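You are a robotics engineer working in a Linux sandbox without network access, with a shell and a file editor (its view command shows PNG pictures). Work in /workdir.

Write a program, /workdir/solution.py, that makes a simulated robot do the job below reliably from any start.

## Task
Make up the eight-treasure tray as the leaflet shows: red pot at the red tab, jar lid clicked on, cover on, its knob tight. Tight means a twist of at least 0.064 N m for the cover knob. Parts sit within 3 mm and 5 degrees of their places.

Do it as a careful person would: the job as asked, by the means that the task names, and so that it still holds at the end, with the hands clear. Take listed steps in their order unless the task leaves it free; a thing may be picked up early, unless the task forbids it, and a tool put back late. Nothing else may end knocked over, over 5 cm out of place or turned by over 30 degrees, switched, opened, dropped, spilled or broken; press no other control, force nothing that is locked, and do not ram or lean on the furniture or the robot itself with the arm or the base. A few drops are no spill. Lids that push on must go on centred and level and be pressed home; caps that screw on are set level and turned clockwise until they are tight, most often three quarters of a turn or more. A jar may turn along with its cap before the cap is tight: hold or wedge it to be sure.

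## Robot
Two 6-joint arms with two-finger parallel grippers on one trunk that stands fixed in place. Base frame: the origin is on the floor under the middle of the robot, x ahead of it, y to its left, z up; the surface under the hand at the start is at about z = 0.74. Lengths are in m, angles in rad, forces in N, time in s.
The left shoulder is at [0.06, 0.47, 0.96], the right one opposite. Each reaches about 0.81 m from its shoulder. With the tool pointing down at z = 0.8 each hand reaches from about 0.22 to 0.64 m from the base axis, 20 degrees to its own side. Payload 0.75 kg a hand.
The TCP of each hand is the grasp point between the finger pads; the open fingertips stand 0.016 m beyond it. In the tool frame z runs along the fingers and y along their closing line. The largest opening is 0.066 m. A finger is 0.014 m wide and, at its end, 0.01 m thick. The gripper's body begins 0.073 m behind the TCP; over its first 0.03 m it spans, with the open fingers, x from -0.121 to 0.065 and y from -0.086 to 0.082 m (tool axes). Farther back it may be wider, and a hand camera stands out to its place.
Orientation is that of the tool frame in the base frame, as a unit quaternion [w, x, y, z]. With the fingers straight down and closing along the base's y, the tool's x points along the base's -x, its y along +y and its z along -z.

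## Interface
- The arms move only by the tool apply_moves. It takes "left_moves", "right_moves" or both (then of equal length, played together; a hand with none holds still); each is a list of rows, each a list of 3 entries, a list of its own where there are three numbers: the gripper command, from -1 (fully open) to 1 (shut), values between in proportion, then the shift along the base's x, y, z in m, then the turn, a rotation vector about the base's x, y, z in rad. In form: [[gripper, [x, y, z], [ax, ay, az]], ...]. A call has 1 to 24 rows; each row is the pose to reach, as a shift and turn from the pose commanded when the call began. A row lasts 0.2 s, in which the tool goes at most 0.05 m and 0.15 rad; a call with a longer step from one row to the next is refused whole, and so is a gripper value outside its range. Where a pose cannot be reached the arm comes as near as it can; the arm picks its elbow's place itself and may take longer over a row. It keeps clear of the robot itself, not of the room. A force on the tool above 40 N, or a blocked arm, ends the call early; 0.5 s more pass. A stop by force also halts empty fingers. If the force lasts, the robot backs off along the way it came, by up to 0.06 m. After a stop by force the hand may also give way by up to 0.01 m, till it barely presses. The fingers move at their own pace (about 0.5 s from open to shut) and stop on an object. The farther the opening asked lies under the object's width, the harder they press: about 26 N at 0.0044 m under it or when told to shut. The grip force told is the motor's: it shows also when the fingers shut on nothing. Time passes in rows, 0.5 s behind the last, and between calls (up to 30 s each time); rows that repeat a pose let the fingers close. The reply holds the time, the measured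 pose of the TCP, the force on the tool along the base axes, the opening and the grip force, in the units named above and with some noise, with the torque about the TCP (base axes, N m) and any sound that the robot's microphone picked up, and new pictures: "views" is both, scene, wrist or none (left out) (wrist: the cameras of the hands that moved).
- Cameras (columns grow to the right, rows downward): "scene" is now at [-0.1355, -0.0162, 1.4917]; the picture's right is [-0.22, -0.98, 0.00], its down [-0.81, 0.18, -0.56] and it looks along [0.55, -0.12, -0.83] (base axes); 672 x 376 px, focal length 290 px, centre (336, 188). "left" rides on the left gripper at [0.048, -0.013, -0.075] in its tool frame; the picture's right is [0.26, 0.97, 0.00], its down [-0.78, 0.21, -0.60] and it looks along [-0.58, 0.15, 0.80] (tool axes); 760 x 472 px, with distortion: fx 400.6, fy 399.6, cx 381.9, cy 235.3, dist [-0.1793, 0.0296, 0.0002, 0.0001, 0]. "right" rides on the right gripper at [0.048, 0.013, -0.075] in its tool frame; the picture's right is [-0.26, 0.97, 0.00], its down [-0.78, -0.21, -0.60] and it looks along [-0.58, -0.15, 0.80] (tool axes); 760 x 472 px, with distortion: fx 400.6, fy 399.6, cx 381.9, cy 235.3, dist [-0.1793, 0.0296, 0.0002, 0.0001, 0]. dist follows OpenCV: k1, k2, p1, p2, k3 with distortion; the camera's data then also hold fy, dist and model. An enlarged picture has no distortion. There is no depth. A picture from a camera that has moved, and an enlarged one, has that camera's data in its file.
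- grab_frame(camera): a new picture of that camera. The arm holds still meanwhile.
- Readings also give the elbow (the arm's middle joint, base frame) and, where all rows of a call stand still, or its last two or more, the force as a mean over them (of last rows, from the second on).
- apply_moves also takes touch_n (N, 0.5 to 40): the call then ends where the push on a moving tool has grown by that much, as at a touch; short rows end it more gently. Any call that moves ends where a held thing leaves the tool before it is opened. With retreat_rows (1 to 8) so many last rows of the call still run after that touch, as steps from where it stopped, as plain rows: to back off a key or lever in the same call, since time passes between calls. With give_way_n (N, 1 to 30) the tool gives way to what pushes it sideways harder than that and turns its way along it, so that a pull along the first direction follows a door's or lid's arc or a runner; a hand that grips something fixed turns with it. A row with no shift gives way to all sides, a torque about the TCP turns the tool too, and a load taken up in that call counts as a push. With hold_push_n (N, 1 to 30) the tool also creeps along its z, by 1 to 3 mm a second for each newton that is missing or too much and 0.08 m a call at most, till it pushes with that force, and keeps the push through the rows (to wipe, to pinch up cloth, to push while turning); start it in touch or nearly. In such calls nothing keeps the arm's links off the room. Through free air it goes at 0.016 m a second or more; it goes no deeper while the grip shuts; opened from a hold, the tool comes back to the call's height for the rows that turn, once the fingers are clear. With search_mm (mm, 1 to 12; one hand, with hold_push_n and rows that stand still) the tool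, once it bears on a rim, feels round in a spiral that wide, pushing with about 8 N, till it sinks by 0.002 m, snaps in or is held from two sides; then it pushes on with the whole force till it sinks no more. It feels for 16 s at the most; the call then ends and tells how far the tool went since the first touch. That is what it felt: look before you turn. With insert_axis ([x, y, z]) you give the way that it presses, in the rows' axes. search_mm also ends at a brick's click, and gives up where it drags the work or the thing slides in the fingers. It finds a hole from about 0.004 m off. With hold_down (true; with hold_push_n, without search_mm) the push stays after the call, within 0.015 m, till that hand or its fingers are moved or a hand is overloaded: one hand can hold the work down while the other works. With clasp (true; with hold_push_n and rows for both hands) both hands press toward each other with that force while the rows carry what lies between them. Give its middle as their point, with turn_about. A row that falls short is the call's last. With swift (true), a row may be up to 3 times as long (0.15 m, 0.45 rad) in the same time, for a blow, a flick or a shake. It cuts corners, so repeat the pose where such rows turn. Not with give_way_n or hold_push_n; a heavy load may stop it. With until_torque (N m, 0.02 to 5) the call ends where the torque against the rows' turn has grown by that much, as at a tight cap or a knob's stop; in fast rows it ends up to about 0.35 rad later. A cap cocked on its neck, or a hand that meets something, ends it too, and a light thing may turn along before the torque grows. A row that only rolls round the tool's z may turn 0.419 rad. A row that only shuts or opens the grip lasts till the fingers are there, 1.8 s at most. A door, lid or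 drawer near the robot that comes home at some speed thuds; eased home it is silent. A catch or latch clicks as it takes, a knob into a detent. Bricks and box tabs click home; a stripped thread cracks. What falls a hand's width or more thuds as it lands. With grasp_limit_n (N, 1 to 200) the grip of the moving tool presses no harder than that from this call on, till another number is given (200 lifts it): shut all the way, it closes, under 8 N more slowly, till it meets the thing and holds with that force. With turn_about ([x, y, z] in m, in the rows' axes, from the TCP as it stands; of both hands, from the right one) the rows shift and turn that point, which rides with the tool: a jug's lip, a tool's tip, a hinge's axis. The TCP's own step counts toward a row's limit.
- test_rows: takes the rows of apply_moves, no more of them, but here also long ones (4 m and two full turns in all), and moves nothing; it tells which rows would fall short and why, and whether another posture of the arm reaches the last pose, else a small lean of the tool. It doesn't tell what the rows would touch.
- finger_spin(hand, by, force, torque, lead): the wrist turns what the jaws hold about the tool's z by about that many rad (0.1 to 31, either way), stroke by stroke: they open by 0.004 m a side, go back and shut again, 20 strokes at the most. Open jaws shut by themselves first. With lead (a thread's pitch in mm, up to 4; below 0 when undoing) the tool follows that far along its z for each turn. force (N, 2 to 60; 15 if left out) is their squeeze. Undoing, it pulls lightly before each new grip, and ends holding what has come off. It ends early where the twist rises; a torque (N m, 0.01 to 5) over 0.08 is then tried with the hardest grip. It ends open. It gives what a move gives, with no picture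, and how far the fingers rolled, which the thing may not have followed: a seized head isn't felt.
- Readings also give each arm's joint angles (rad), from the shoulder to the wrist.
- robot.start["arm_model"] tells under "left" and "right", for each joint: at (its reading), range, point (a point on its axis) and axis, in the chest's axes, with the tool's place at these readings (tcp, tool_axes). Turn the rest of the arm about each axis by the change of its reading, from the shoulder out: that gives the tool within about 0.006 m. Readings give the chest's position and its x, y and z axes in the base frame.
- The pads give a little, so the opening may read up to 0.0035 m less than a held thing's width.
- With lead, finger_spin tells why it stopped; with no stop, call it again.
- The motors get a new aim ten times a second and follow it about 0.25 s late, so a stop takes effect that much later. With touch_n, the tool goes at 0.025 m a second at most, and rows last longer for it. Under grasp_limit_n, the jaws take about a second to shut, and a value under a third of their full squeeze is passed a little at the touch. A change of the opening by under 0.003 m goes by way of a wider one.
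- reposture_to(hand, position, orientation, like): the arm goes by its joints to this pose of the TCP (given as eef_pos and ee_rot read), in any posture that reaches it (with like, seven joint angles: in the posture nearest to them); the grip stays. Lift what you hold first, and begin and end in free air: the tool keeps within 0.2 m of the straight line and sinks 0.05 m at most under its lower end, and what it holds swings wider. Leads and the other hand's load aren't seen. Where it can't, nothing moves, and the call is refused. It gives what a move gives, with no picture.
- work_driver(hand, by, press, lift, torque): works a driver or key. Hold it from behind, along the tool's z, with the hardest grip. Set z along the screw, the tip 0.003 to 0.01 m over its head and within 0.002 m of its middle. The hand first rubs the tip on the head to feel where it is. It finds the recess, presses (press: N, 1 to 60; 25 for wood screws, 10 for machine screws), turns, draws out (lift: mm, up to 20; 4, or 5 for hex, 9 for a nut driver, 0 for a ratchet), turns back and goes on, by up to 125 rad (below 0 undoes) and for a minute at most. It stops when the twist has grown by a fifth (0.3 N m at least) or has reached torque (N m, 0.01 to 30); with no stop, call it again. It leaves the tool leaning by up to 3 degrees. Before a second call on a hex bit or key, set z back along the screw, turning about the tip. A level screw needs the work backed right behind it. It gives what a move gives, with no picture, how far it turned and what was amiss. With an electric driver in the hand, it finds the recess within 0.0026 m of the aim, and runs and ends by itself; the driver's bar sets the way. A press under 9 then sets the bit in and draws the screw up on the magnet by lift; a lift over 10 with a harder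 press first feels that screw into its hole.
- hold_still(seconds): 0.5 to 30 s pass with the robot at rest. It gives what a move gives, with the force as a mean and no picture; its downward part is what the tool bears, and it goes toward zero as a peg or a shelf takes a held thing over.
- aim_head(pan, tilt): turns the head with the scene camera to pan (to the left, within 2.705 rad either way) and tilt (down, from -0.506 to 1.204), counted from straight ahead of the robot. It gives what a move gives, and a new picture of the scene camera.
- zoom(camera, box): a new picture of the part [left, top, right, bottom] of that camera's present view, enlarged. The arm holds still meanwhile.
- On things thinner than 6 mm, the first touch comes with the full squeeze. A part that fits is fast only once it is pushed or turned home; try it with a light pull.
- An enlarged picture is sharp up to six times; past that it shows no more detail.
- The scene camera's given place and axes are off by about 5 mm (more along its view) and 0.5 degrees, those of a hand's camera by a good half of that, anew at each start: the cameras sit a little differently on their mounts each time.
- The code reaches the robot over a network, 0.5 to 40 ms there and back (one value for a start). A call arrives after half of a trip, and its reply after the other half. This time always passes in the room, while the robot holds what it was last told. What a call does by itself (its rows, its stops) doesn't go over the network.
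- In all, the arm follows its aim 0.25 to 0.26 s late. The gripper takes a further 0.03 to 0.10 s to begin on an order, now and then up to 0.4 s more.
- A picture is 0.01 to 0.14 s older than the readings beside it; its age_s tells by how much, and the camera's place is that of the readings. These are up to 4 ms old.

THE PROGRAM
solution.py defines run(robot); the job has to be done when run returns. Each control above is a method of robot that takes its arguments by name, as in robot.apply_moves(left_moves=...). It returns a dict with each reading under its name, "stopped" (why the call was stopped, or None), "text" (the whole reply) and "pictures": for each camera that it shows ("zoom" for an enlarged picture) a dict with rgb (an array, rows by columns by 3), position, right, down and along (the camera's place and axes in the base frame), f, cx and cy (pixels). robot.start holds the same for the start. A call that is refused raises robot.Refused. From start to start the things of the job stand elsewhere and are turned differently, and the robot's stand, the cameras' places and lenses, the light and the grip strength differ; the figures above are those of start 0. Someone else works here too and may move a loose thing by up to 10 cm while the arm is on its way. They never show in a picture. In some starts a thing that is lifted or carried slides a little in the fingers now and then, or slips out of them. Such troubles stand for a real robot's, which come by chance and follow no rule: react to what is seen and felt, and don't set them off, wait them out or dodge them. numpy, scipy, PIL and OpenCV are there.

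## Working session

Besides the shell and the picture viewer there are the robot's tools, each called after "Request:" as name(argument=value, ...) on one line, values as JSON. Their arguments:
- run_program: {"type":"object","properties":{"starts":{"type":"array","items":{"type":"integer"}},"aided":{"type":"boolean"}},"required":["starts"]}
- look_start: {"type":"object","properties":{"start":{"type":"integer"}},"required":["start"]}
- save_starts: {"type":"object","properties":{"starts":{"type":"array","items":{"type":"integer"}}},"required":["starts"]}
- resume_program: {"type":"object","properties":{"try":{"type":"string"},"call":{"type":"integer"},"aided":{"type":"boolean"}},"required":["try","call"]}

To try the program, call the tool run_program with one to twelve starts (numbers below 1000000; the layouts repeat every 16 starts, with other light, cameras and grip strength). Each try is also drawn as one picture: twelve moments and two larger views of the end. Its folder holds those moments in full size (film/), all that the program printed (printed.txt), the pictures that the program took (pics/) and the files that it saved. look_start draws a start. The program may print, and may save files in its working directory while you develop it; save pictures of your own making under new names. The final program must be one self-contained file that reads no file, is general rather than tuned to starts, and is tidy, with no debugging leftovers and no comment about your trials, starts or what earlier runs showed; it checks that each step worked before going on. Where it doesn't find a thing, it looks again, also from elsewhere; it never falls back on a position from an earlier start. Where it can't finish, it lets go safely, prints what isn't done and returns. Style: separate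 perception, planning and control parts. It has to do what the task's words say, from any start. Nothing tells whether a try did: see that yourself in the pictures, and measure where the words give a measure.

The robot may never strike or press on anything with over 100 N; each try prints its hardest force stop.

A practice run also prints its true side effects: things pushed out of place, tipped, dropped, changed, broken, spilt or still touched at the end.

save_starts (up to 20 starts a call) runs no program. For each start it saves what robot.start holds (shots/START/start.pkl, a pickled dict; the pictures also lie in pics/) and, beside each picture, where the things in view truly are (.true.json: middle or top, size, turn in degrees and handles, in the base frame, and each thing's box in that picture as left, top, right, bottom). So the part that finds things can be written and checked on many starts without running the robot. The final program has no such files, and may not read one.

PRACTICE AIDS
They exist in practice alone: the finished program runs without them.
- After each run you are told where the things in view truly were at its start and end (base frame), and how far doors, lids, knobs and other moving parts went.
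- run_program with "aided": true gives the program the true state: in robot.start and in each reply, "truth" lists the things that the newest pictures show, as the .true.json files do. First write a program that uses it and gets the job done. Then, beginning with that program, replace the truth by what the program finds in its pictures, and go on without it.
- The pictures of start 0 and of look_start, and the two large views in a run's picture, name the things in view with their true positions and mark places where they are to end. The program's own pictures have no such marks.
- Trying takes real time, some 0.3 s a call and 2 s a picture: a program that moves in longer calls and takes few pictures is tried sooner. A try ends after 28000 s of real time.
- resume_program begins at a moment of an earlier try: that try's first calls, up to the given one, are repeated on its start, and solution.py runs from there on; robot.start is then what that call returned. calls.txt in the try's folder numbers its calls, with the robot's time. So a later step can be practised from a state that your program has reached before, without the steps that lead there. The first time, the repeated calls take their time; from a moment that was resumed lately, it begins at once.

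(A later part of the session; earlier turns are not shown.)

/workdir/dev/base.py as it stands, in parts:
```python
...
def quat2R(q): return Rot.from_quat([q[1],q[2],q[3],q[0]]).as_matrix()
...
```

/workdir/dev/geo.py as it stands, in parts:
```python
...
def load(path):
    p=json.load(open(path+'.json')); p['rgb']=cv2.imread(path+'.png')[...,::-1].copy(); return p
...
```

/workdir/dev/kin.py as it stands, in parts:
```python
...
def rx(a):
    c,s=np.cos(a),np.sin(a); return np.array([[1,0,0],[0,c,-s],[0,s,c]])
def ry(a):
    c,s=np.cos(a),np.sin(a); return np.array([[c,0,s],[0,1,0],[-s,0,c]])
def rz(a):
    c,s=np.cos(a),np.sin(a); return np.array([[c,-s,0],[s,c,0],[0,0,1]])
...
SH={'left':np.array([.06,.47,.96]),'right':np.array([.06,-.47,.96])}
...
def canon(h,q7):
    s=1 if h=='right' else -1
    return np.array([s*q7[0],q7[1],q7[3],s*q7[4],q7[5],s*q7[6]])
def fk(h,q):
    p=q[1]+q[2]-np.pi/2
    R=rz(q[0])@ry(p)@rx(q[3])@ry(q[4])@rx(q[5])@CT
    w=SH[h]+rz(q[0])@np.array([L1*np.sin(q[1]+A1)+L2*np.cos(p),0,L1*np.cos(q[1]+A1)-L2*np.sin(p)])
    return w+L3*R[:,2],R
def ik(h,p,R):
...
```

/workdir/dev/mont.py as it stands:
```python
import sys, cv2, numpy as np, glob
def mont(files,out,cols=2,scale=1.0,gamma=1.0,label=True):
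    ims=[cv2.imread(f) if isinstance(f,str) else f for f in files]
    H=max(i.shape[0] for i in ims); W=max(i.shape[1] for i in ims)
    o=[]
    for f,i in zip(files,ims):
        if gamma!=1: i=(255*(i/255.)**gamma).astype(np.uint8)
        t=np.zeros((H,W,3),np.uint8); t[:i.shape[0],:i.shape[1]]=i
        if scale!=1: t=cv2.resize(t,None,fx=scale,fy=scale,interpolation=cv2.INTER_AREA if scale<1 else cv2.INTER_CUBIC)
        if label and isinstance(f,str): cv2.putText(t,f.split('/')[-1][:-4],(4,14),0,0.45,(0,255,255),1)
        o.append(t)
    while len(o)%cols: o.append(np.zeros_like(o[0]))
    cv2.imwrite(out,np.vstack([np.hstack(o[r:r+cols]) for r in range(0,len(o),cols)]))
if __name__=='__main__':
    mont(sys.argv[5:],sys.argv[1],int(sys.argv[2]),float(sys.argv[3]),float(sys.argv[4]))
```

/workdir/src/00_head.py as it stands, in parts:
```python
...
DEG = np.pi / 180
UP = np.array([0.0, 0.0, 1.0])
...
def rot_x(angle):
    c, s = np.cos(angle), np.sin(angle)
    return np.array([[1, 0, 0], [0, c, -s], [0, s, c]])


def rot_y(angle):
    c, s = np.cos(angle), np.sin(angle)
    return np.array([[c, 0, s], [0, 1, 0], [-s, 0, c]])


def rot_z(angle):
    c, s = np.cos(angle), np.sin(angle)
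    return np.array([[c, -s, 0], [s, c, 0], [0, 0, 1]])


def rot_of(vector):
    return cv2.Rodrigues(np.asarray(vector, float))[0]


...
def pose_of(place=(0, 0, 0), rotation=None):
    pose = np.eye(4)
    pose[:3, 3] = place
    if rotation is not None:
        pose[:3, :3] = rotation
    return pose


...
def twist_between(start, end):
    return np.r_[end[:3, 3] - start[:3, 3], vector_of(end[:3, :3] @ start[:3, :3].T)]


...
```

View /workdir/start0/pics/000_scene.png

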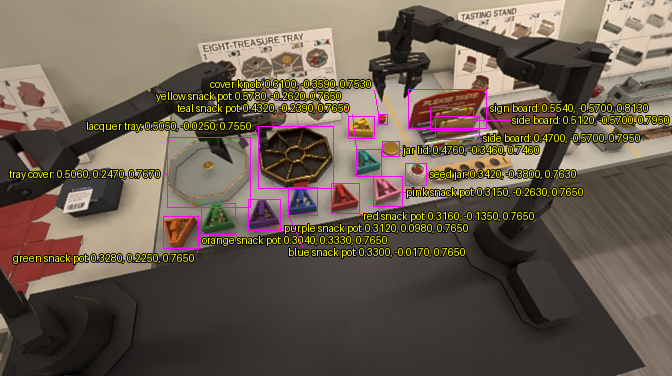

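View /workdir/tmp/m0.png

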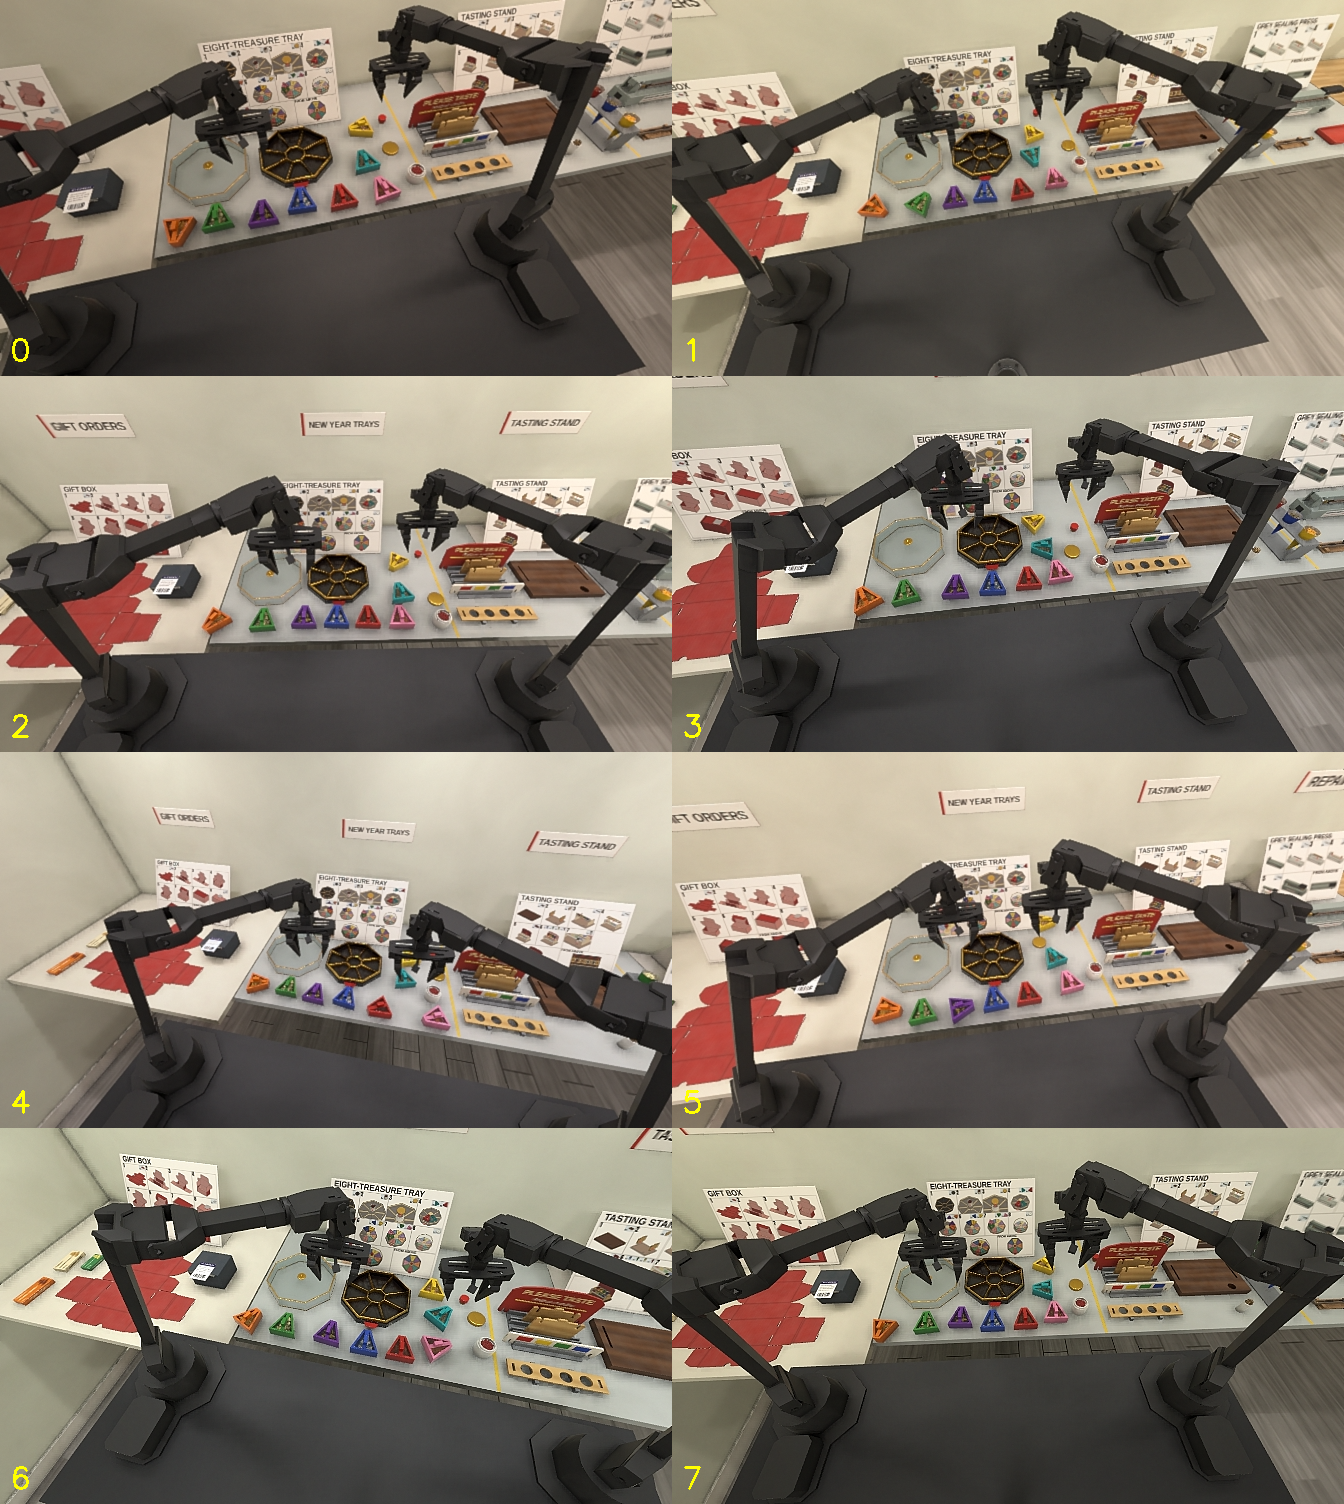

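```bash
cd /workdir; python3 dev/mont.py tmp/a.png 2 1.0 0.6 runs/005_start0/pics/{005,009,032,043,055,060}_right.png;  python3 dev/mont.py tmp/b.png 2 1.0 0.8 runs/005_start0/pics/{044,050,056,061,066,116}_zoom.png
```

```text
(no output)
```

View /workdir/tmp/a.png

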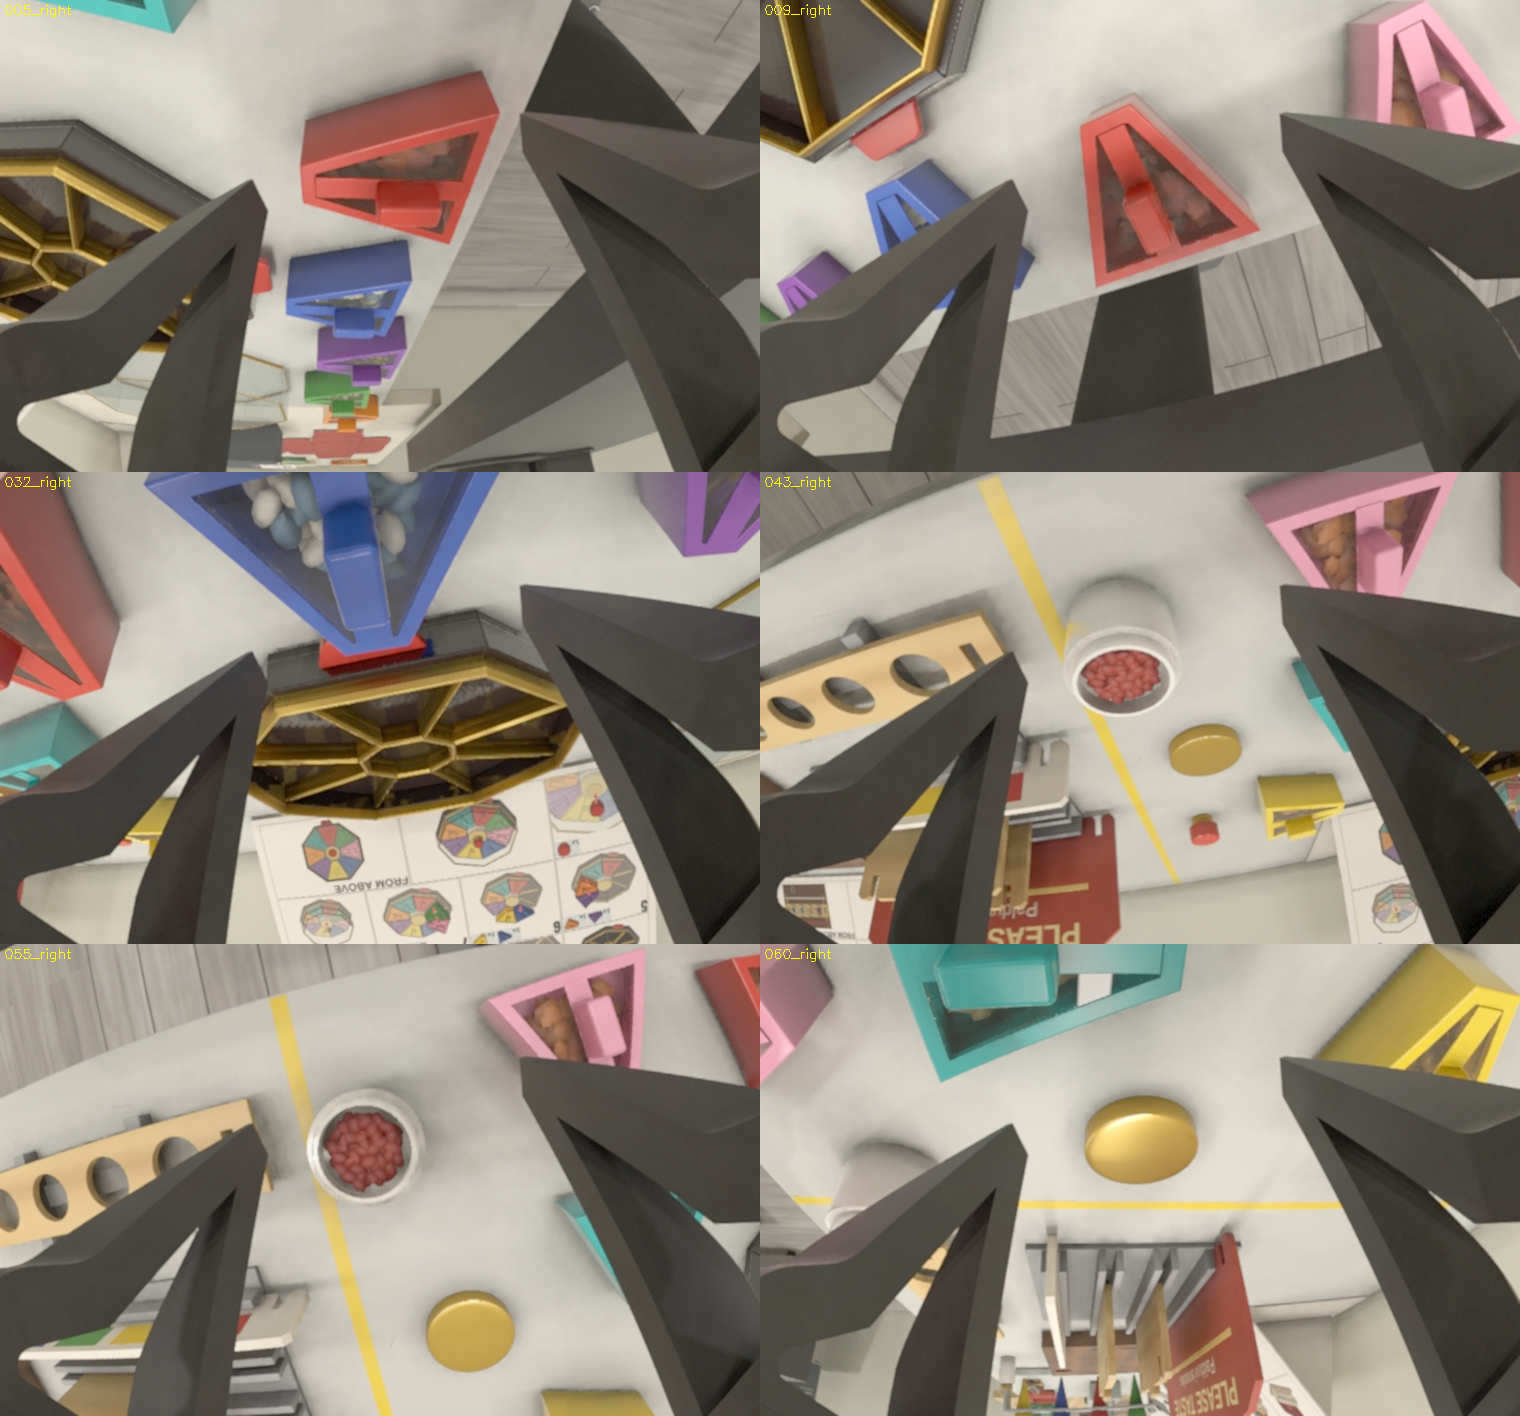

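View /workdir/tmp/b.png

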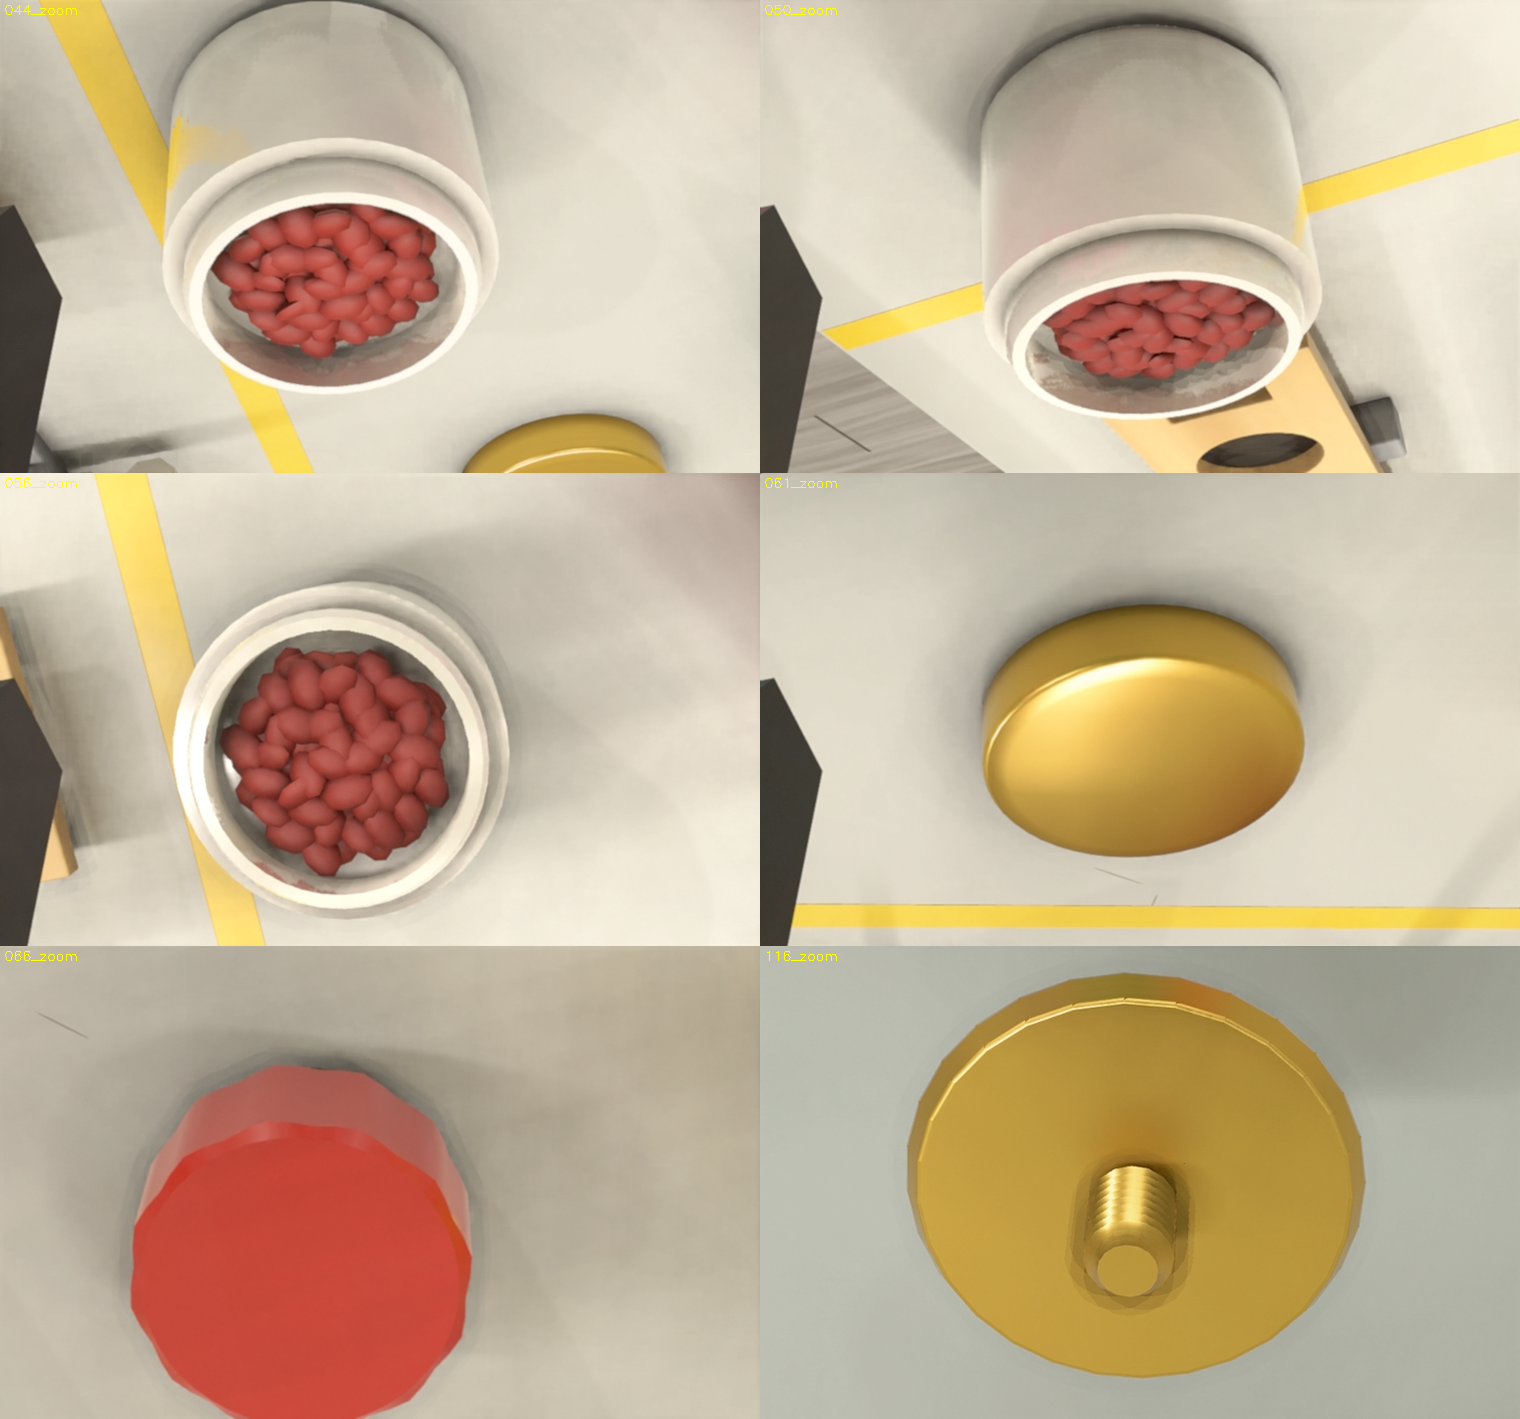

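```bash
cd /workdir; cat > dev/g6.py <<'E'
import sys,pickle,numpy as np
sys.path.insert(0,'dev'); import kin
from base import quat2R
np.set_printoptions(precision=1,suppress=True,linewidth=200)
L=pickle.load(open('runs/005_start0/log.pkl','rb'))
print([k for k in L[5][1]]); print(L[5][1]['text'])
pq=None;pu=None
for i,(tag,r,cmd) in enumerate(L):
    if tag=='go_right':
        h='right'
        q=kin.ik(h,r[h+'_eef_pos'],quat2R(r[h+'_ee_rot'])); u=kin.ik(h,*cmd[h]); q7=kin.canon(h,r[h+'_joint angles'])
        if pq is not None and i>60: print(i,'du',(u-pu)*1e3,'dq',(q-pq)*1e3,'u-q',(u-q)*1e3,'q7-q',(q7-q)*1e3,r[h+'_contact_force'])
        pq,pu=q,u
E
python3 dev/g6.py
```

```text
['stopped', 'text', 'time_s', 'left_eef_pos', 'left_ee_rot', 'left_contact_force', 'left_torque', 'left_finger_gap', 'left_grasp_force', 'left_joint angles', 'left_elbow', 'right_eef_pos', 'right_ee_rot', 'right_contact_force', 'right_torque', 'right_finger_gap', 'right_grasp_force', 'right_joint angles', 'right_elbow', "right joints allow a turn about the tool's z of", 'chest position', 'chest axes', 'head pan, tilt', 'truth', 'pictures']
time_s: 11.2
left_eef_pos: [0.3299, 0.4178, 1.0048]
left_ee_rot: [-0.004, 0.001, 1.0, -0.009]
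left_contact_force: [2.1, -1.2, 1.0]
left_torque: [0.07, 0.03, 0.03]
left_finger_gap: 0.0661
left_grasp_force: 0.0
left_joint angles: [0.178, -0.255, 0.0, 2.03, 0.019, 1.37, 0.171]
left_elbow: [0.0422, 0.4749, 1.2637]
right_eef_pos: [0.3239, -0.1966, 0.926]
right_ee_rot: [-0.061, 0.811, -0.569, -0.123]
right_contact_force: [-0.4, -0.9, -1.6]
right_torque: [0.01, 0.0, 0.06]
right_finger_gap: 0.0659
right_grasp_force: 0.1
right_joint angles: [0.661, 0.129, 0.0, 1.895, 0.307, 1.091, -1.398]
right_elbow: [0.134, -0.4104, 1.2478]
right joints allow a turn about the tool's z of: [4.363, -1.571]
chest position: [0.0, -0.0002, 0.96]
chest axes: [[1.0, 0.0, 0.0], [0.0, 1.0, 0.0], [0.0, 0.0, 1.0]]
head pan, tilt: [-0.223, 0.974]
61 du [-3.1  4.5 -7.3  0.6  2.9 -3.4] dq [-5.9  4.4 -6.8  1.2  2.5 -6.4] u-q [  1.9  11.4 -18.8  -9.3   7.7   5.5] q7-q [-0.3  1.2 -1.9 -0.6  2.8 -1. ] [-3.4, -2.7, -0.3]
62 du [ 3.1 -4.5  7.3 -0.6 -2.9  3.4] dq [-0.6  0.3 -0.9  0.1  0.6 -0.7] u-q [  5.7   6.6 -10.6 -10.1   4.3   9.6] q7-q [ 0.3  0.9 -3.1 -0.8  2.3 -0.3] [-1.5, -1.6, 0.1]
63 du [ 3.1 -4.4  7.3 -0.6 -2.8  3.4] dq [ 0.4 -0.2  1.  -0.8 -2.5 -1.1] u-q [ 8.4  2.4 -4.3 -9.9  4.  14.1] q7-q [-0.1  1.2 -2.   0.1  2.8  0.8] [1.7, 0.4, 0.8]
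64 du [ 3.2 -4.4  7.2 -0.6 -2.8  3.4] dq [ 0.  -0.8  9.9 -0.5 -4.6  2.8] u-q [ 11.5  -1.2  -7.  -10.1   5.8  14.7] q7-q [-0.1  1.9 -4.9  0.5  4.3 -2. ] [2.1, 2.0, 0.7]
65 du [ 3.2 -4.4  7.1 -0.6 -2.7  3.5] dq [ 2.   0.6  1.7 -0.6  2.2  2.2] u-q [ 12.8  -6.1  -1.6 -10.1   0.9  16. ] q7-q [-0.1  1.4 -1.6  1.1  0.2 -1.2] [2.4, 1.3, 0.8]
66 du [ 3.2 -4.3  7.1 -0.6 -2.7  3.5] dq [ 3.5  0.2  8.5  1.2 -5.1  3. ] u-q [ 12.4 -10.6  -3.1 -12.    3.2  16.5] q7-q [-0.6  1.2 -1.2 -0.1  1.2 -0.2] [3.2, 2.7, -0.9]
67 du [ 3.2 -4.3  7.  -0.7 -2.7  3.5] dq [ 2.  -1.5  4.4  0.6 -1.1  1.8] u-q [ 13.6 -13.4  -0.4 -13.2   1.6  18.2] q7-q [ 1.4  2.7 -3.5 -0.7  2.3  1. ] [3.3, 2.5, -0.3]
68 du [ 2.9  4.8 -7.8 -0.6  3.   3.1] dq [ 2.3  0.5 -0.4 -0.4 -0.1  2.5] u-q [ 14.2  -9.1  -7.8 -13.4   4.7  18.9] q7-q [ 0.1  2.2 -3.1 -0.3  2.4  0.6] [1.6, 1.2, -1.5]
69 du [ 2.9  4.8 -7.9 -0.6  3.1  3.1] dq [ 4.   0.  -0.7 -0.7  0.7  4.3] u-q [ 13.1  -4.3 -14.9 -13.2   7.1  17.6] q7-q [ 0.1  2.2 -2.3 -1.6  1.6  1.3] [1.0, -0.3, -1.5]
70 du [ 2.9  4.8 -7.9 -0.5  3.1  3. ] dq [-0.3 -1.1 -4.5 -0.   1.   1.6] u-q [ 16.3   1.6 -18.3 -13.7   9.2  19.1] q7-q [ 0.4  3.3 -3.9 -1.6  2.6 -0.3] [-1.7, -1.9, -0.9]
71 du [ 2.8  4.9 -8.  -0.5  3.2  3. ] dq [ 6.4  0.9 -7.  -3.2  2.5  7.7] u-q [ 12.7   5.6 -19.3 -11.1   9.8  14.4] q7-q [ 1.   2.4 -3.9  1.6  2.1 -1. ] [-2.6, -3.3, -1.0]
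72 du [ 2.8  4.9 -8.1 -0.5  3.2  3. ] dq [  2.    1.2 -10.1   0.7   6.2   1.7] u-q [ 13.5   9.3 -17.3 -12.3   6.7  15.7] q7-q [ 1.   1.2 -0.8 -1.1  0.8 -0.7] [-3.3, -3.5, -0.7]
73 du [ 2.8  4.9 -8.1 -0.5  3.2  3. ] dq [ 2.6  4.2 -6.6 -1.5  0.7  3.2] u-q [ 13.7  10.1 -18.8 -11.3   9.3  15.4] q7-q [-0.6  2.1 -2.2  0.4  2.2 -2. ] [-3.7, -3.6, 0.0]
74 du [-2.8 -4.9  8.1  0.5 -3.2 -3. ] dq [-0.2  0.9 -1.6  1.   2.6 -0.6] u-q [ 11.1   4.3  -9.1 -11.8   3.5  13.1] q7-q [-0.4  1.2 -0.5 -0.6 -0.4 -1.3] [-2.1, -1.2, -0.1]
75 du [-2.8 -4.9  8.1  0.5 -3.2 -3. ] dq [ 0.4 -0.3  1.7 -1.1 -3.3  0.8] u-q [  8.   -0.3  -2.8 -10.3   3.6   9.3] q7-q [-0.7  1.5 -1.3  0.5  0.9 -1.1] [1.6, 1.6, 0.9]
76 du [-2.8 -4.9  8.   0.5 -3.2 -3. ] dq [-0.4 -0.9  7.2  0.  -1.9 -0.4] u-q [ 5.5 -4.3 -2.  -9.7  2.3  6.7] q7-q [-0.4  2.3 -2.5  0.5  0.8 -0.7] [0.7, 3.7, -0.3]
77 du [-2.9 -4.8  7.9  0.5 -3.1 -3. ] dq [-0.5 -0.8 11.5  2.1 -7.1 -1.4] u-q [  3.1  -8.4  -5.6 -11.2   6.3   5. ] q7-q [ 0.1  2.2 -4.  -1.6  2.9  0.6] [2.3, 3.2, -0.4]
78 du [-2.9 -4.8  7.9  0.6 -3.1 -3.1] dq [-0.6  0.9  3.6 -1.8  0.9 -1.7] u-q [  0.9 -14.   -1.3  -8.9   2.4   3.6] q7-q [-0.2  1.3 -2.7  0.2  0.  -0.7] [2.6, 3.3, -0.5]
79 du [-2.9 -4.8  7.8  0.6 -3.  -3.1] dq [-2.6 -2.3  7.6  1.5 -3.4 -3.3] u-q [  0.7 -16.5  -1.1  -9.8   2.7   3.8] q7-q [ 0.4  1.6 -3.2 -1.2  2.4  0.6] [2.8, 3.9, -0.7]
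80 du [ 0.  -2.2 -3.4  0.   5.7 -0.1] dq [ 0.5 -4.8  3.  -2.1 -1.8  1.3] u-q [  0.2 -13.9  -7.5  -7.7  10.2   2.4] q7-q [-0.1  2.5 -4.2  0.8  4.2 -2.8] [2.6, 3.2, -1.4]
81 du [ 0.  -2.2 -3.5  0.   5.7 -0.1] dq [-1.3 -0.6 -0.3  2.1  8.9 -2.2] u-q [  1.5 -15.5 -10.7  -9.8   6.9   4.5] q7-q [ 1.2  3.  -3.9 -1.3  2.3 -0.6] [1.2, 0.8, -1.2]
82 du [ 0.  -2.2 -3.5  0.   5.7 -0.1] dq [ 0.7 -3.3 -1.2 -1.1  2.7  1.1] u-q [  0.8 -14.4 -13.   -8.6   9.9   3.3] q7-q [ 0.6  1.3 -2.7 -0.2  0.6 -1.7] [1.4, 3.2, -1.4]
83 du [ 0.  -2.1 -3.6  0.   5.7 -0.1] dq [ 0.3 -2.  -0.3 -1.1  4.9  0.8] u-q [  0.5 -14.6 -16.3  -7.5  10.7   2.4] q7-q [ 0.2  1.3 -2.4  0.9  2.7 -2.5] [0.9, 1.7, -1.9]
84 du [ 0.  -2.1 -3.6  0.   5.7 -0.1] dq [-0.7 -0.4 -5.3  1.  12.1 -0.3] u-q [  1.1 -16.3 -14.6  -8.4   4.3   2.7] q7-q [ 0.9  1.7 -2.1 -0.  -0.4 -2.2] [0.3, 0.9, -2.3]
85 du [ 0.  -2.1 -3.7  0.   5.7 -0.1] dq [-0.  -0.8 -2.6  0.   3.4 -0. ] u-q [  1.2 -17.6 -15.7  -8.4   6.7   2.6] q7-q [ 0.9  1.5 -1.5 -0.   1.2 -2.2] [-1.2, 0.1, -1.5]
86 du [ 0.   2.1  3.7 -0.  -5.7  0.1] dq [-0.   0.6 -2.   0.   1.4 -0. ] u-q [  1.2 -16.1 -10.   -8.4  -0.5   2.7] q7-q [ 0.9  0.9  0.4 -0.  -1.2 -2.1] [1.1, 0.7, -1.6]
87 du [ 0.   2.1  3.6 -0.  -5.7  0.1] dq [-0.6 -1.6  2.   1.3 -7.6 -1.9] u-q [  1.8 -12.3  -8.4  -9.7   1.5   4.7] q7-q [-0.5  2.5 -1.6 -1.4  0.4 -0.3] [1.4, 2.2, -1.1]
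88 du [ 0.   2.1  3.6 -0.  -5.7  0.1] dq [ 0.3  0.1 -0.9 -0.9 -5.5  0.7] u-q [  1.4 -10.3  -3.9  -8.8   1.2   4. ] q7-q [-0.8  2.4 -0.6 -0.4  0.9 -1. ] [2.6, 2.6, 0.3]
89 du [ 0.   2.2  3.5 -0.  -5.7  0.1] dq [-0.1 -0.8  1.9  0.1 -5.5 -0.1] u-q [ 1.5 -7.3 -2.3 -9.   1.   4.2] q7-q [-0.7  1.2 -2.5 -0.5  1.4 -0.8] [1.7, 2.3, 0.3]
90 du [ 0.   2.2  3.5 -0.  -5.7  0.1] dq [ 0.4  0.2  1.8 -2.  -5.7  1.2] u-q [ 1.2 -5.3 -0.7 -7.   1.   3.1] q7-q [-1.1  1.  -2.4  1.5  2.  -2. ] [2.1, 2.0, 0.6]
91 du [ 0.   2.2  3.4 -0.  -5.7  0.1] dq [-0.1 -0.1  6.2  0.  -6.1 -0.1] u-q [ 1.2 -3.  -3.5 -7.   1.4  3.2] q7-q [-1.   1.1 -1.6  1.5  1.1 -2. ] [2.0, 2.0, 0.0]
92 du [  0.  -18.  -30.8   0.3  48.8  -0.6] dq [ -0.4  -2.7 -19.4   1.6  43.8  -0.4] u-q [  1.7 -18.2 -14.8  -8.4   6.5   3. ] q7-q [-0.6 -0.1 -1.1 -0.1 -0.6 -1.6] [0.6, 0.1, -1.4]
93 du [-941.3 -604.7  537.9   10.3  241.1 -159.7] dq [-935.4 -618.   506.     8.4  256.4 -157.8] u-q [-4.2 -4.9 17.2 -6.5 -8.9  1.1] q7-q [-0.1  1.9 -3.1  2.5  2.9 -1.8] [3.6, 0.2, 1.7]
```

```bash
cd /workdir; cat > dev/g7.py <<'E'
exec(open('/workdir/dev/geo.py').read())
sys.path.insert(0,'dev'); import kin
from scipy.optimize import least_squares
D=[d for d in pickle.load(open('tmp/g4.pkl','rb')) if d[0]=='right' and d[5]>150]
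D=D[:14]+D[14::9]
print(len(D))
def axes(q):
    h='right'; p=q[1]+q[2]-np.pi/2
    R0=kin.rz(q[0]); R1=R0@kin.ry(p); R2=R1@kin.rx(q[3]); R3=R2@kin.ry(q[4])
    s=kin.SH[h]; e=s+R0@np.array([kin.L1*np.sin(q[1]+kin.A1),0,kin.L1*np.cos(q[1]+kin.A1)]); w=e+kin.L2*R1[:,0]
    return [s,s,e,w,w,w],[UP,R0[:,1],R0[:,1],R1[:,0],R2[:,1],R3[:,0]]
def grav(q):
    P,A=axes(q); p,R=kin.fk('right',q)
    ms=[(1,(P[1]+2*P[2])/3,0.79),(2,P[2]+(P[3]-P[2])*0.35,0.32),(3,P[2]+(P[3]-P[2])*0.85,0.41),(5,p+R@[-0.02,0,-0.12],0.7)]
    return np.array([sum(A[j]@np.cross(c-P[j],[0,0,-9.81*m]) for k,c,m in ms if k>=j) for j in range(6)])
def res(x,use):
    out=[]
    for h,q7,tool,true,sp,n in D:
        q=kin.ik(h,tool[:3,3],tool[:3,:3])
        q2=q+x[:6]+use[0]*x[6:12]*grav(q)+use[1]*(x[18:24]*np.sin(q)+x[24:30]*np.cos(q))
        T=pose_of(*kin.fk(h,q2))@pose_of(x[12:15],rot_of(x[15:18]))
        out.append(twist_between(T,true)/np.r_[[5e-4]*3,[2e-3]*3])
    return np.r_[np.ravel(out),x[:6]/0.05,x[6:12]/0.03,x[12:15]/0.003,x[15:18]/0.006,x[18:]/0.02]
for use in ((0,0),(1,0),(0,1),(1,1)):
    r=least_squares(res,np.zeros(30),args=(use,))
    e=r.fun[:6*len(D)].reshape(-1,6)*np.r_[[.5]*3,[2]*3]
    print(use,'rms mm/mrad',np.sqrt((e**2).mean(0)),'\n off',r.x[:6]*1e3,'sag',r.x[6:12]*1e3,'mount',r.x[12:18]*1e3,r.x[18:]*1e3)
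    if use==(1,0): print(e)
E
python3 dev/g7.py; cat runs/005_start0/pics/005_right.json; python3 -c "
import pickle;d=pickle.load(open('shots/0/start.pkl','rb'));print(d['arm_model'])"
```

```text
18
(0, 0) rms mm/mrad [0.75 1.1  0.96 4.86 4.86 2.61] 
 off [ -0.4  -17.02  26.05  19.37 -36.93 -46.61] sag [ 0. -0. -0. -0.  0.  0.] mount [-2.16 -2.16  2.85  2.08 -2.09 -0.67] [0. 0. 0. 0. 0. 0. 0. 0. 0. 0. 0. 0.]
(1, 0) rms mm/mrad [0.66 1.03 0.76 5.2  4.64 2.34] 
 off [ -0.31 -22.75  17.16  19.16 -36.12 -46.52] sag [ -0.     0.65   3.24   5.24 -13.03  -2.56] mount [-2.25 -2.16  3.1   1.95 -1.59 -0.67] [0. 0. 0. 0. 0. 0. 0. 0. 0. 0. 0. 0.]
[[ -0.45   0.71  -0.69   1.93   0.25   2.34]
 [ -1.42   0.6   -1.3    3.28  -8.85  -0.99]
 [ -1.16   0.69  -0.82   2.13  -0.96  -0.52]
 [ -0.49   0.6   -0.47   8.59  -2.92   0.44]
 [ -1.35  -1.91  -0.33   2.56  -3.88  -0.61]
 [  0.06   0.42   0.57  -1.66   2.42  -1.76]
 [  0.6    0.04   0.19   1.17   3.04  -2.13]
 [ -0.74   0.79   0.54   5.33  -3.01  -0.18]
 [ -0.42   0.16   0.17  -0.69   1.85   1.51]
 [ -0.11   0.26   2.27  -9.77   7.83  -0.44]
 [  0.5   -0.64   0.54  -2.42  -0.2    0.05]
 [  0.4   -0.18  -0.67 -12.79   3.27  -4.45]
 [  0.62  -3.46  -0.63   0.95  13.23   7.83]
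 [ -0.37  -0.33   0.06   3.86  -0.9    0.27]
 [ -0.15  -0.21  -0.37   4.18  -1.05   0.39]
 [ -0.06  -0.18   0.23   4.86  -2.35   0.06]
 [ -0.21  -0.14  -0.12   3.99  -0.97   0.31]
 [ -0.12  -0.27   0.03   4.04  -1.5   -0.11]]
(0, 1) rms mm/mrad [0.56 0.66 0.76 4.74 3.99 3.  ] 
 off [ -2.8  -14.81  27.38  10.41  10.25 -45.94] sag [-0. -0.  0.  0.  0.  0.] mount [-2.56 -2.09  3.14  2.49 -2.37 -0.66] [  5.89   0.52   0.78  -1.42 -41.39   2.04  -2.67  -4.98   4.41   9.32 -26.39  -1.96]
(1, 1) rms mm/mrad [0.61 0.63 0.73 4.59 3.57 3.05] 
 off [ -1.3   -7.99   4.99  10.31  14.61 -45.79] sag [  0.    -4.36   8.84  -8.85 -26.44   2.06] mount [-2.33 -2.09  3.28  2.28  0.06 -0.66] [  5.17  29.43  -3.43  -2.53 -48.97   2.8   -3.99   4.9    2.91   9.44 -20.53  -2.  ]
{"position": [0.3402, -0.2617, 0.8933], "right": [-0.9914, -0.0968, 0.0873], "down": [0.0083, 0.6214, 0.7835], "along": [-0.1301, 0.7775, -0.6153], "f": 400.6, "cx": 381.9, "cy": 235.3, "fy": 399.6, "dist": [-0.1793, 0.0296, 0.0002, 0.0001, 0], "model": "radial", "age_s": 0.029}{'left': {'at': [0.9341, 0.42673, 0.0, 1.23883, -0.00052, 1.49732, 0.92956], 'range': [[-3.05433, 3.05433], [-1.81514, 1.22173], [0.0, 0.0], [0.03491, 3.10669], [-3.05433, 3.05433], [-1.8326, 2.19911], [-3.05433, 3.05433]], 'point': [[0.06, 0.47, -0.0481], [0.06, 0.47, 0.0], [0.06, 0.47, 0.0], [0.166, 0.3266, 0.2485], [0.2844, 0.1665, 0.2295], [0.3436, 0.0864, 0.2201], [0.3423, 0.0883, 0.1153]], 'axis': [[0.0, 0.0, -1.0], [0.8041, 0.5945, 0.0], [0.0, 0.0, 0.0], [0.8041, 0.5945, 0.0], [-0.5918, 0.8005, 0.0946], [0.8041, 0.5945, 0.0004], [0.0124, -0.0175, 0.9998]], 'slides': [False, False, False, False, False, False, False], 'tcp': [0.3412, 0.0899, 0.0204], 'tool_axes': [[-0.9999, 0.0038, 0.0116], [0.004, 0.9998, 0.0174], [-0.0116, 0.0175, -0.9998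]]}, 'right': {'at': [0.35727, 0.30823, 0.0, 1.43082, -0.00052, 1.42506, 0.35291], 'range': [[-3.05433, 3.05433], [-1.81514, 1.22173], [0.0, 0.0], [0.03491, 3.10669], [-3.05433, 3.05433], [-1.8326, 2.19911], [-3.05433, 3.05433]], 'point': [[0.06, -0.47, -0.048], [0.06, -0.47, 0.0], [0.06, -0.47, 0.0], [0.1984, -0.4183, 0.2678], [0.3831, -0.3494, 0.2343], [0.4755, -0.3149, 0.2176], [0.4733, -0.3157, 0.1129]], 'axis': [[0.0, 0.0, 1.0], [-0.3498, 0.9368, 0.0], [0.0, 0.0, 0.0], [-0.3498, 0.9368, 0.0], [0.9236, 0.3449, -0.1673], [-0.3499, 0.9368, -0.0006], [-0.0208, -0.0084, -0.9997]], 'slides': [False, False, False, False, False, False, False], 'tcp': [0.4714, -0.3165, 0.0179], 'tool_axes': [[-0.9998, -0.0037, 0.02], [-0.0039, 1.0, -0.0083], [-0.02, -0.0084, -0.9998]]}}
```

```bash
cd /workdir; cat > src/05_chain.py <<'E'

# ======================================================================================================
# Kinematics
# ======================================================================================================

class Chain:
    """One arm's links. Joints: waist, shoulder, elbow, forearm roll, wrist pitch and wrist roll."""

    UPPER_ARM, ELBOW_SET, FOREARM, HAND = np.hypot(0.3, 0.06), np.arctan2(0.06, 0.3), 0.3, 0.1997
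    TOOL_AXES = np.array([[0.0, 0, 1], [0, 1, 0], [-1, 0, 0]])
    LOW = np.array([-3.05, -1.81, 0.035, -3.05, 0.0, -3.05])
    HIGH = np.array([3.05, 1.22, 3.10, 3.05, 2.19, 3.05])
    MARGINS = np.array([0.1, 0.08, 0.5, 0.2, 0.35, 0.15])

    def __init__(self, side, start):
        self.shoulder = np.add(start["chest position"], start["arm_model"][side]["point"][1])
        self.senses = np.array([1, 1, 1, 1, 1, 1] if side == "right" else [-1, 1, 1, -1, 1, -1])

    def from_reading(self, angles):
        return self.senses * np.delete(angles, 2)

    def as_reading(self, joints):
        return np.insert(self.senses * joints, 2, 0.0)

    def links(self, joints):
        """A point on each joint's axis, the axes, and the tool's pose."""
        waist = rot_z(joints[0])
        upper = waist @ rot_y(joints[1] + self.ELBOW_SET)
        forearm = waist @ rot_y(joints[1] + joints[2] - np.pi / 2) @ rot_x(joints[3])
        hand = forearm @ rot_y(joints[4]) @ rot_x(joints[5])
        elbow = self.shoulder + self.UPPER_ARM * upper[:, 2]
        wrist = elbow + self.FOREARM * forearm[:, 0]
        return (np.array([self.shoulder, self.shoulder, elbow, wrist, wrist, wrist]),
                np.array([UP, waist[:, 1], waist[:, 1], forearm[:, 0], forearm[:, 1], hand[:, 0]]),
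                pose_of(wrist + self.HAND * hand[:, 0], hand @ self.TOOL_AXES))

    def pose(self, joints):
        return self.links(joints)[2]

    def jacobian(self, joints):
        points, axes, pose = self.links(joints)
        return np.vstack([np.cross(axes, pose[:3, 3] - points).T, axes.T])

    def solve(self, poses):
        """The joints for one tool pose or an array of them; beyond its reach the arm comes out stretched."""
        wrist = poses[..., :3, 3] - self.HAND * poses[..., :3, 2] - self.shoulder
        span = np.linalg.norm(wrist, axis=-1)
        waist = np.arctan2(wrist[..., 1], wrist[..., 0])
        rise = np.arcsin(wrist[..., 2] / span)
        corner = [np.arccos(np.clip((a * a + span * span - b * b) / (2 * a * span), -1, 1))
                  for a, b in ((self.UPPER_ARM, self.FOREARM), (self.FOREARM, self.UPPER_ARM))]
        shoulder, pitch = np.pi / 2 - rise - corner[0] - self.ELBOW_SET, corner[1] - rise
        cw, sw, cp, sp = np.cos(waist), np.sin(waist), np.cos(pitch), np.sin(pitch)
        forearm = np.stack([cw * cp, sw * cp, -sp, -sw, cw, 0 * cw, cw * sp, sw * sp, cp], axis=-1)
        hand = forearm.reshape(*waist.shape, 3, 3) @ poses[..., :3, :3] @ self.TOOL_AXES.T
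        return np.stack([waist, shoulder, pitch - shoulder + np.pi / 2, np.arctan2(hand[..., 1, 0], -hand[..., 2, 0]),
                         np.arccos(np.clip(hand[..., 0, 0], -1, 1)), np.arctan2(hand[..., 0, 1], hand[..., 0, 2])], axis=-1)

    def leeway(self, joints):
        """How far the joints are from their ends, a stretched elbow and a straight wrist; below 0 they are too near."""
        return (np.minimum(joints - self.LOW, self.HIGH - joints) - self.MARGINS).min(axis=-1)
E
cat > dev/x1.py <<'E'
import pickle
def quat(R):
    x,y,z,w=Rotation.from_matrix(R).as_quat(); return [w,x,y,z]
DOWN=np.diag([-1.,1,-1])
def run(robot):
    LOG=[]
    ch={h:Chain(h,robot.start) for h in ('left','right')}
    aim={}; grip={'left':-1,'right':-1}
    def post(h,T):
        q=ch[h].solve(T)
        r=robot.reposture_to(hand=h,position=list(T[:3,3]),orientation=quat(T[:3,:3]),like=list(ch[h].as_reading(q)))
        aim[h]=T; print(h,'post',q.round(3),(q-ch[h].from_reading(r[h+'_joint angles'])).round(3),r['time_s'],r['stopped']); return q
    def send(h,us,tag,**kw):
        rows=[]
        for u in us:
            T=ch[h].pose(u); e=twist_between(aim[h],T); rows.append([grip[h],list(e[:3]),list(e[3:])])
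        r=robot.apply_moves(**{h+'_moves':rows},**kw); aim[h]=T
        LOG.append((tag,h,u.copy(),{k:v for k,v in r.items() if k not in('pictures','truth','text')}))
        return r
    for h,s in (('left',1),('right',-1)):
        q=post(h,pose_of([0.55,s*0.45,1.2],rot_y(-55*DEG)@DOWN))
        for g in (-1,-0.6,-0.2,0.2,0.6,1):
            grip[h]=g; r=send(h,[q]*4,'grip',views='wrist'); print(g,r[h+'_finger_gap'],r[h+'_grasp_force'])
        grip[h]=-1; send(h,[q]*3,'grip',views='none')
    post('left',pose_of([0.3,0.55,1.03],rot_z(0.3)@DOWN))
    h='right'
    q=post(h,pose_of([0.51,-0.03,0.9],rot_z(0.78)@rot_y(-20*DEG)@DOWN))
    for k in range(3): send(h,[q],'still',views='none')
    for j in range(6):
        u=q.copy(); st=[0.002,0.003,0.003,0.002,0.002,0.002][j]
        for sg in [1]*12+[-1]*20+[1]*8:
            u[j]+=sg*st; send(h,[u],'j%d'%j,views='none')
    pickle.dump(LOG,open('log.pkl','wb'))
E
cat src/00_head.py src/05_chain.py dev/x1.py > solution.py; python3 - <<'E'
import pickle,sys
exec(open('/workdir/solution.py').read())
sys.path.insert(0,'/workdir/dev'); import kin
d=pickle.load(open('/workdir/shots/0/start.pkl','rb'))
for h,s in (('left',1),('right',-1)):
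    c=Chain(h,d); q=c.from_reading(d[h+'_joint angles']); print(c.pose(q)[:3,3],d[h+'_eef_pos'],c.solve(c.pose(q))-q)
    q=c.solve(pose_of([0.55,s*0.45,1.2],rot_y(-55*DEG)@DOWN)); print(q,c.leeway(q))
print(c.solve(np.array([pose_of([0.51,-0.03,0.9],rot_z(0.78)@rot_y(-20*DEG)@DOWN)]*2)))
E
```

```text
[0.34137655 0.08934344 0.98051615] [0.3413, 0.0899, 0.9804] [-1.11022302e-16  2.77555756e-16 -6.66133815e-16 -7.18933345e-18
  2.22044605e-16 -1.11022302e-16]
[-0.06058468 -0.09508809  1.49775421  0.07050343  0.78110218 -0.0848868 ] 0.4311021784201958
[ 0.47138468 -0.31629227  0.97738532] [0.4713, -0.3162, 0.9779] [ 0.00000000e+00 -5.55111512e-17  0.00000000e+00  6.31123058e-18
  2.22044605e-16  0.00000000e+00]
[ 0.06180553 -0.09500628  1.49766376 -0.07191794  0.78119644  0.08659107] 0.4311964412015905
[[ 0.77370707  0.83484155  0.83364513  0.00238652  1.1240476  -0.0069445 ]
 [ 0.77370707  0.83484155  0.83364513  0.00238652  1.1240476  -0.0069445 ]]
```

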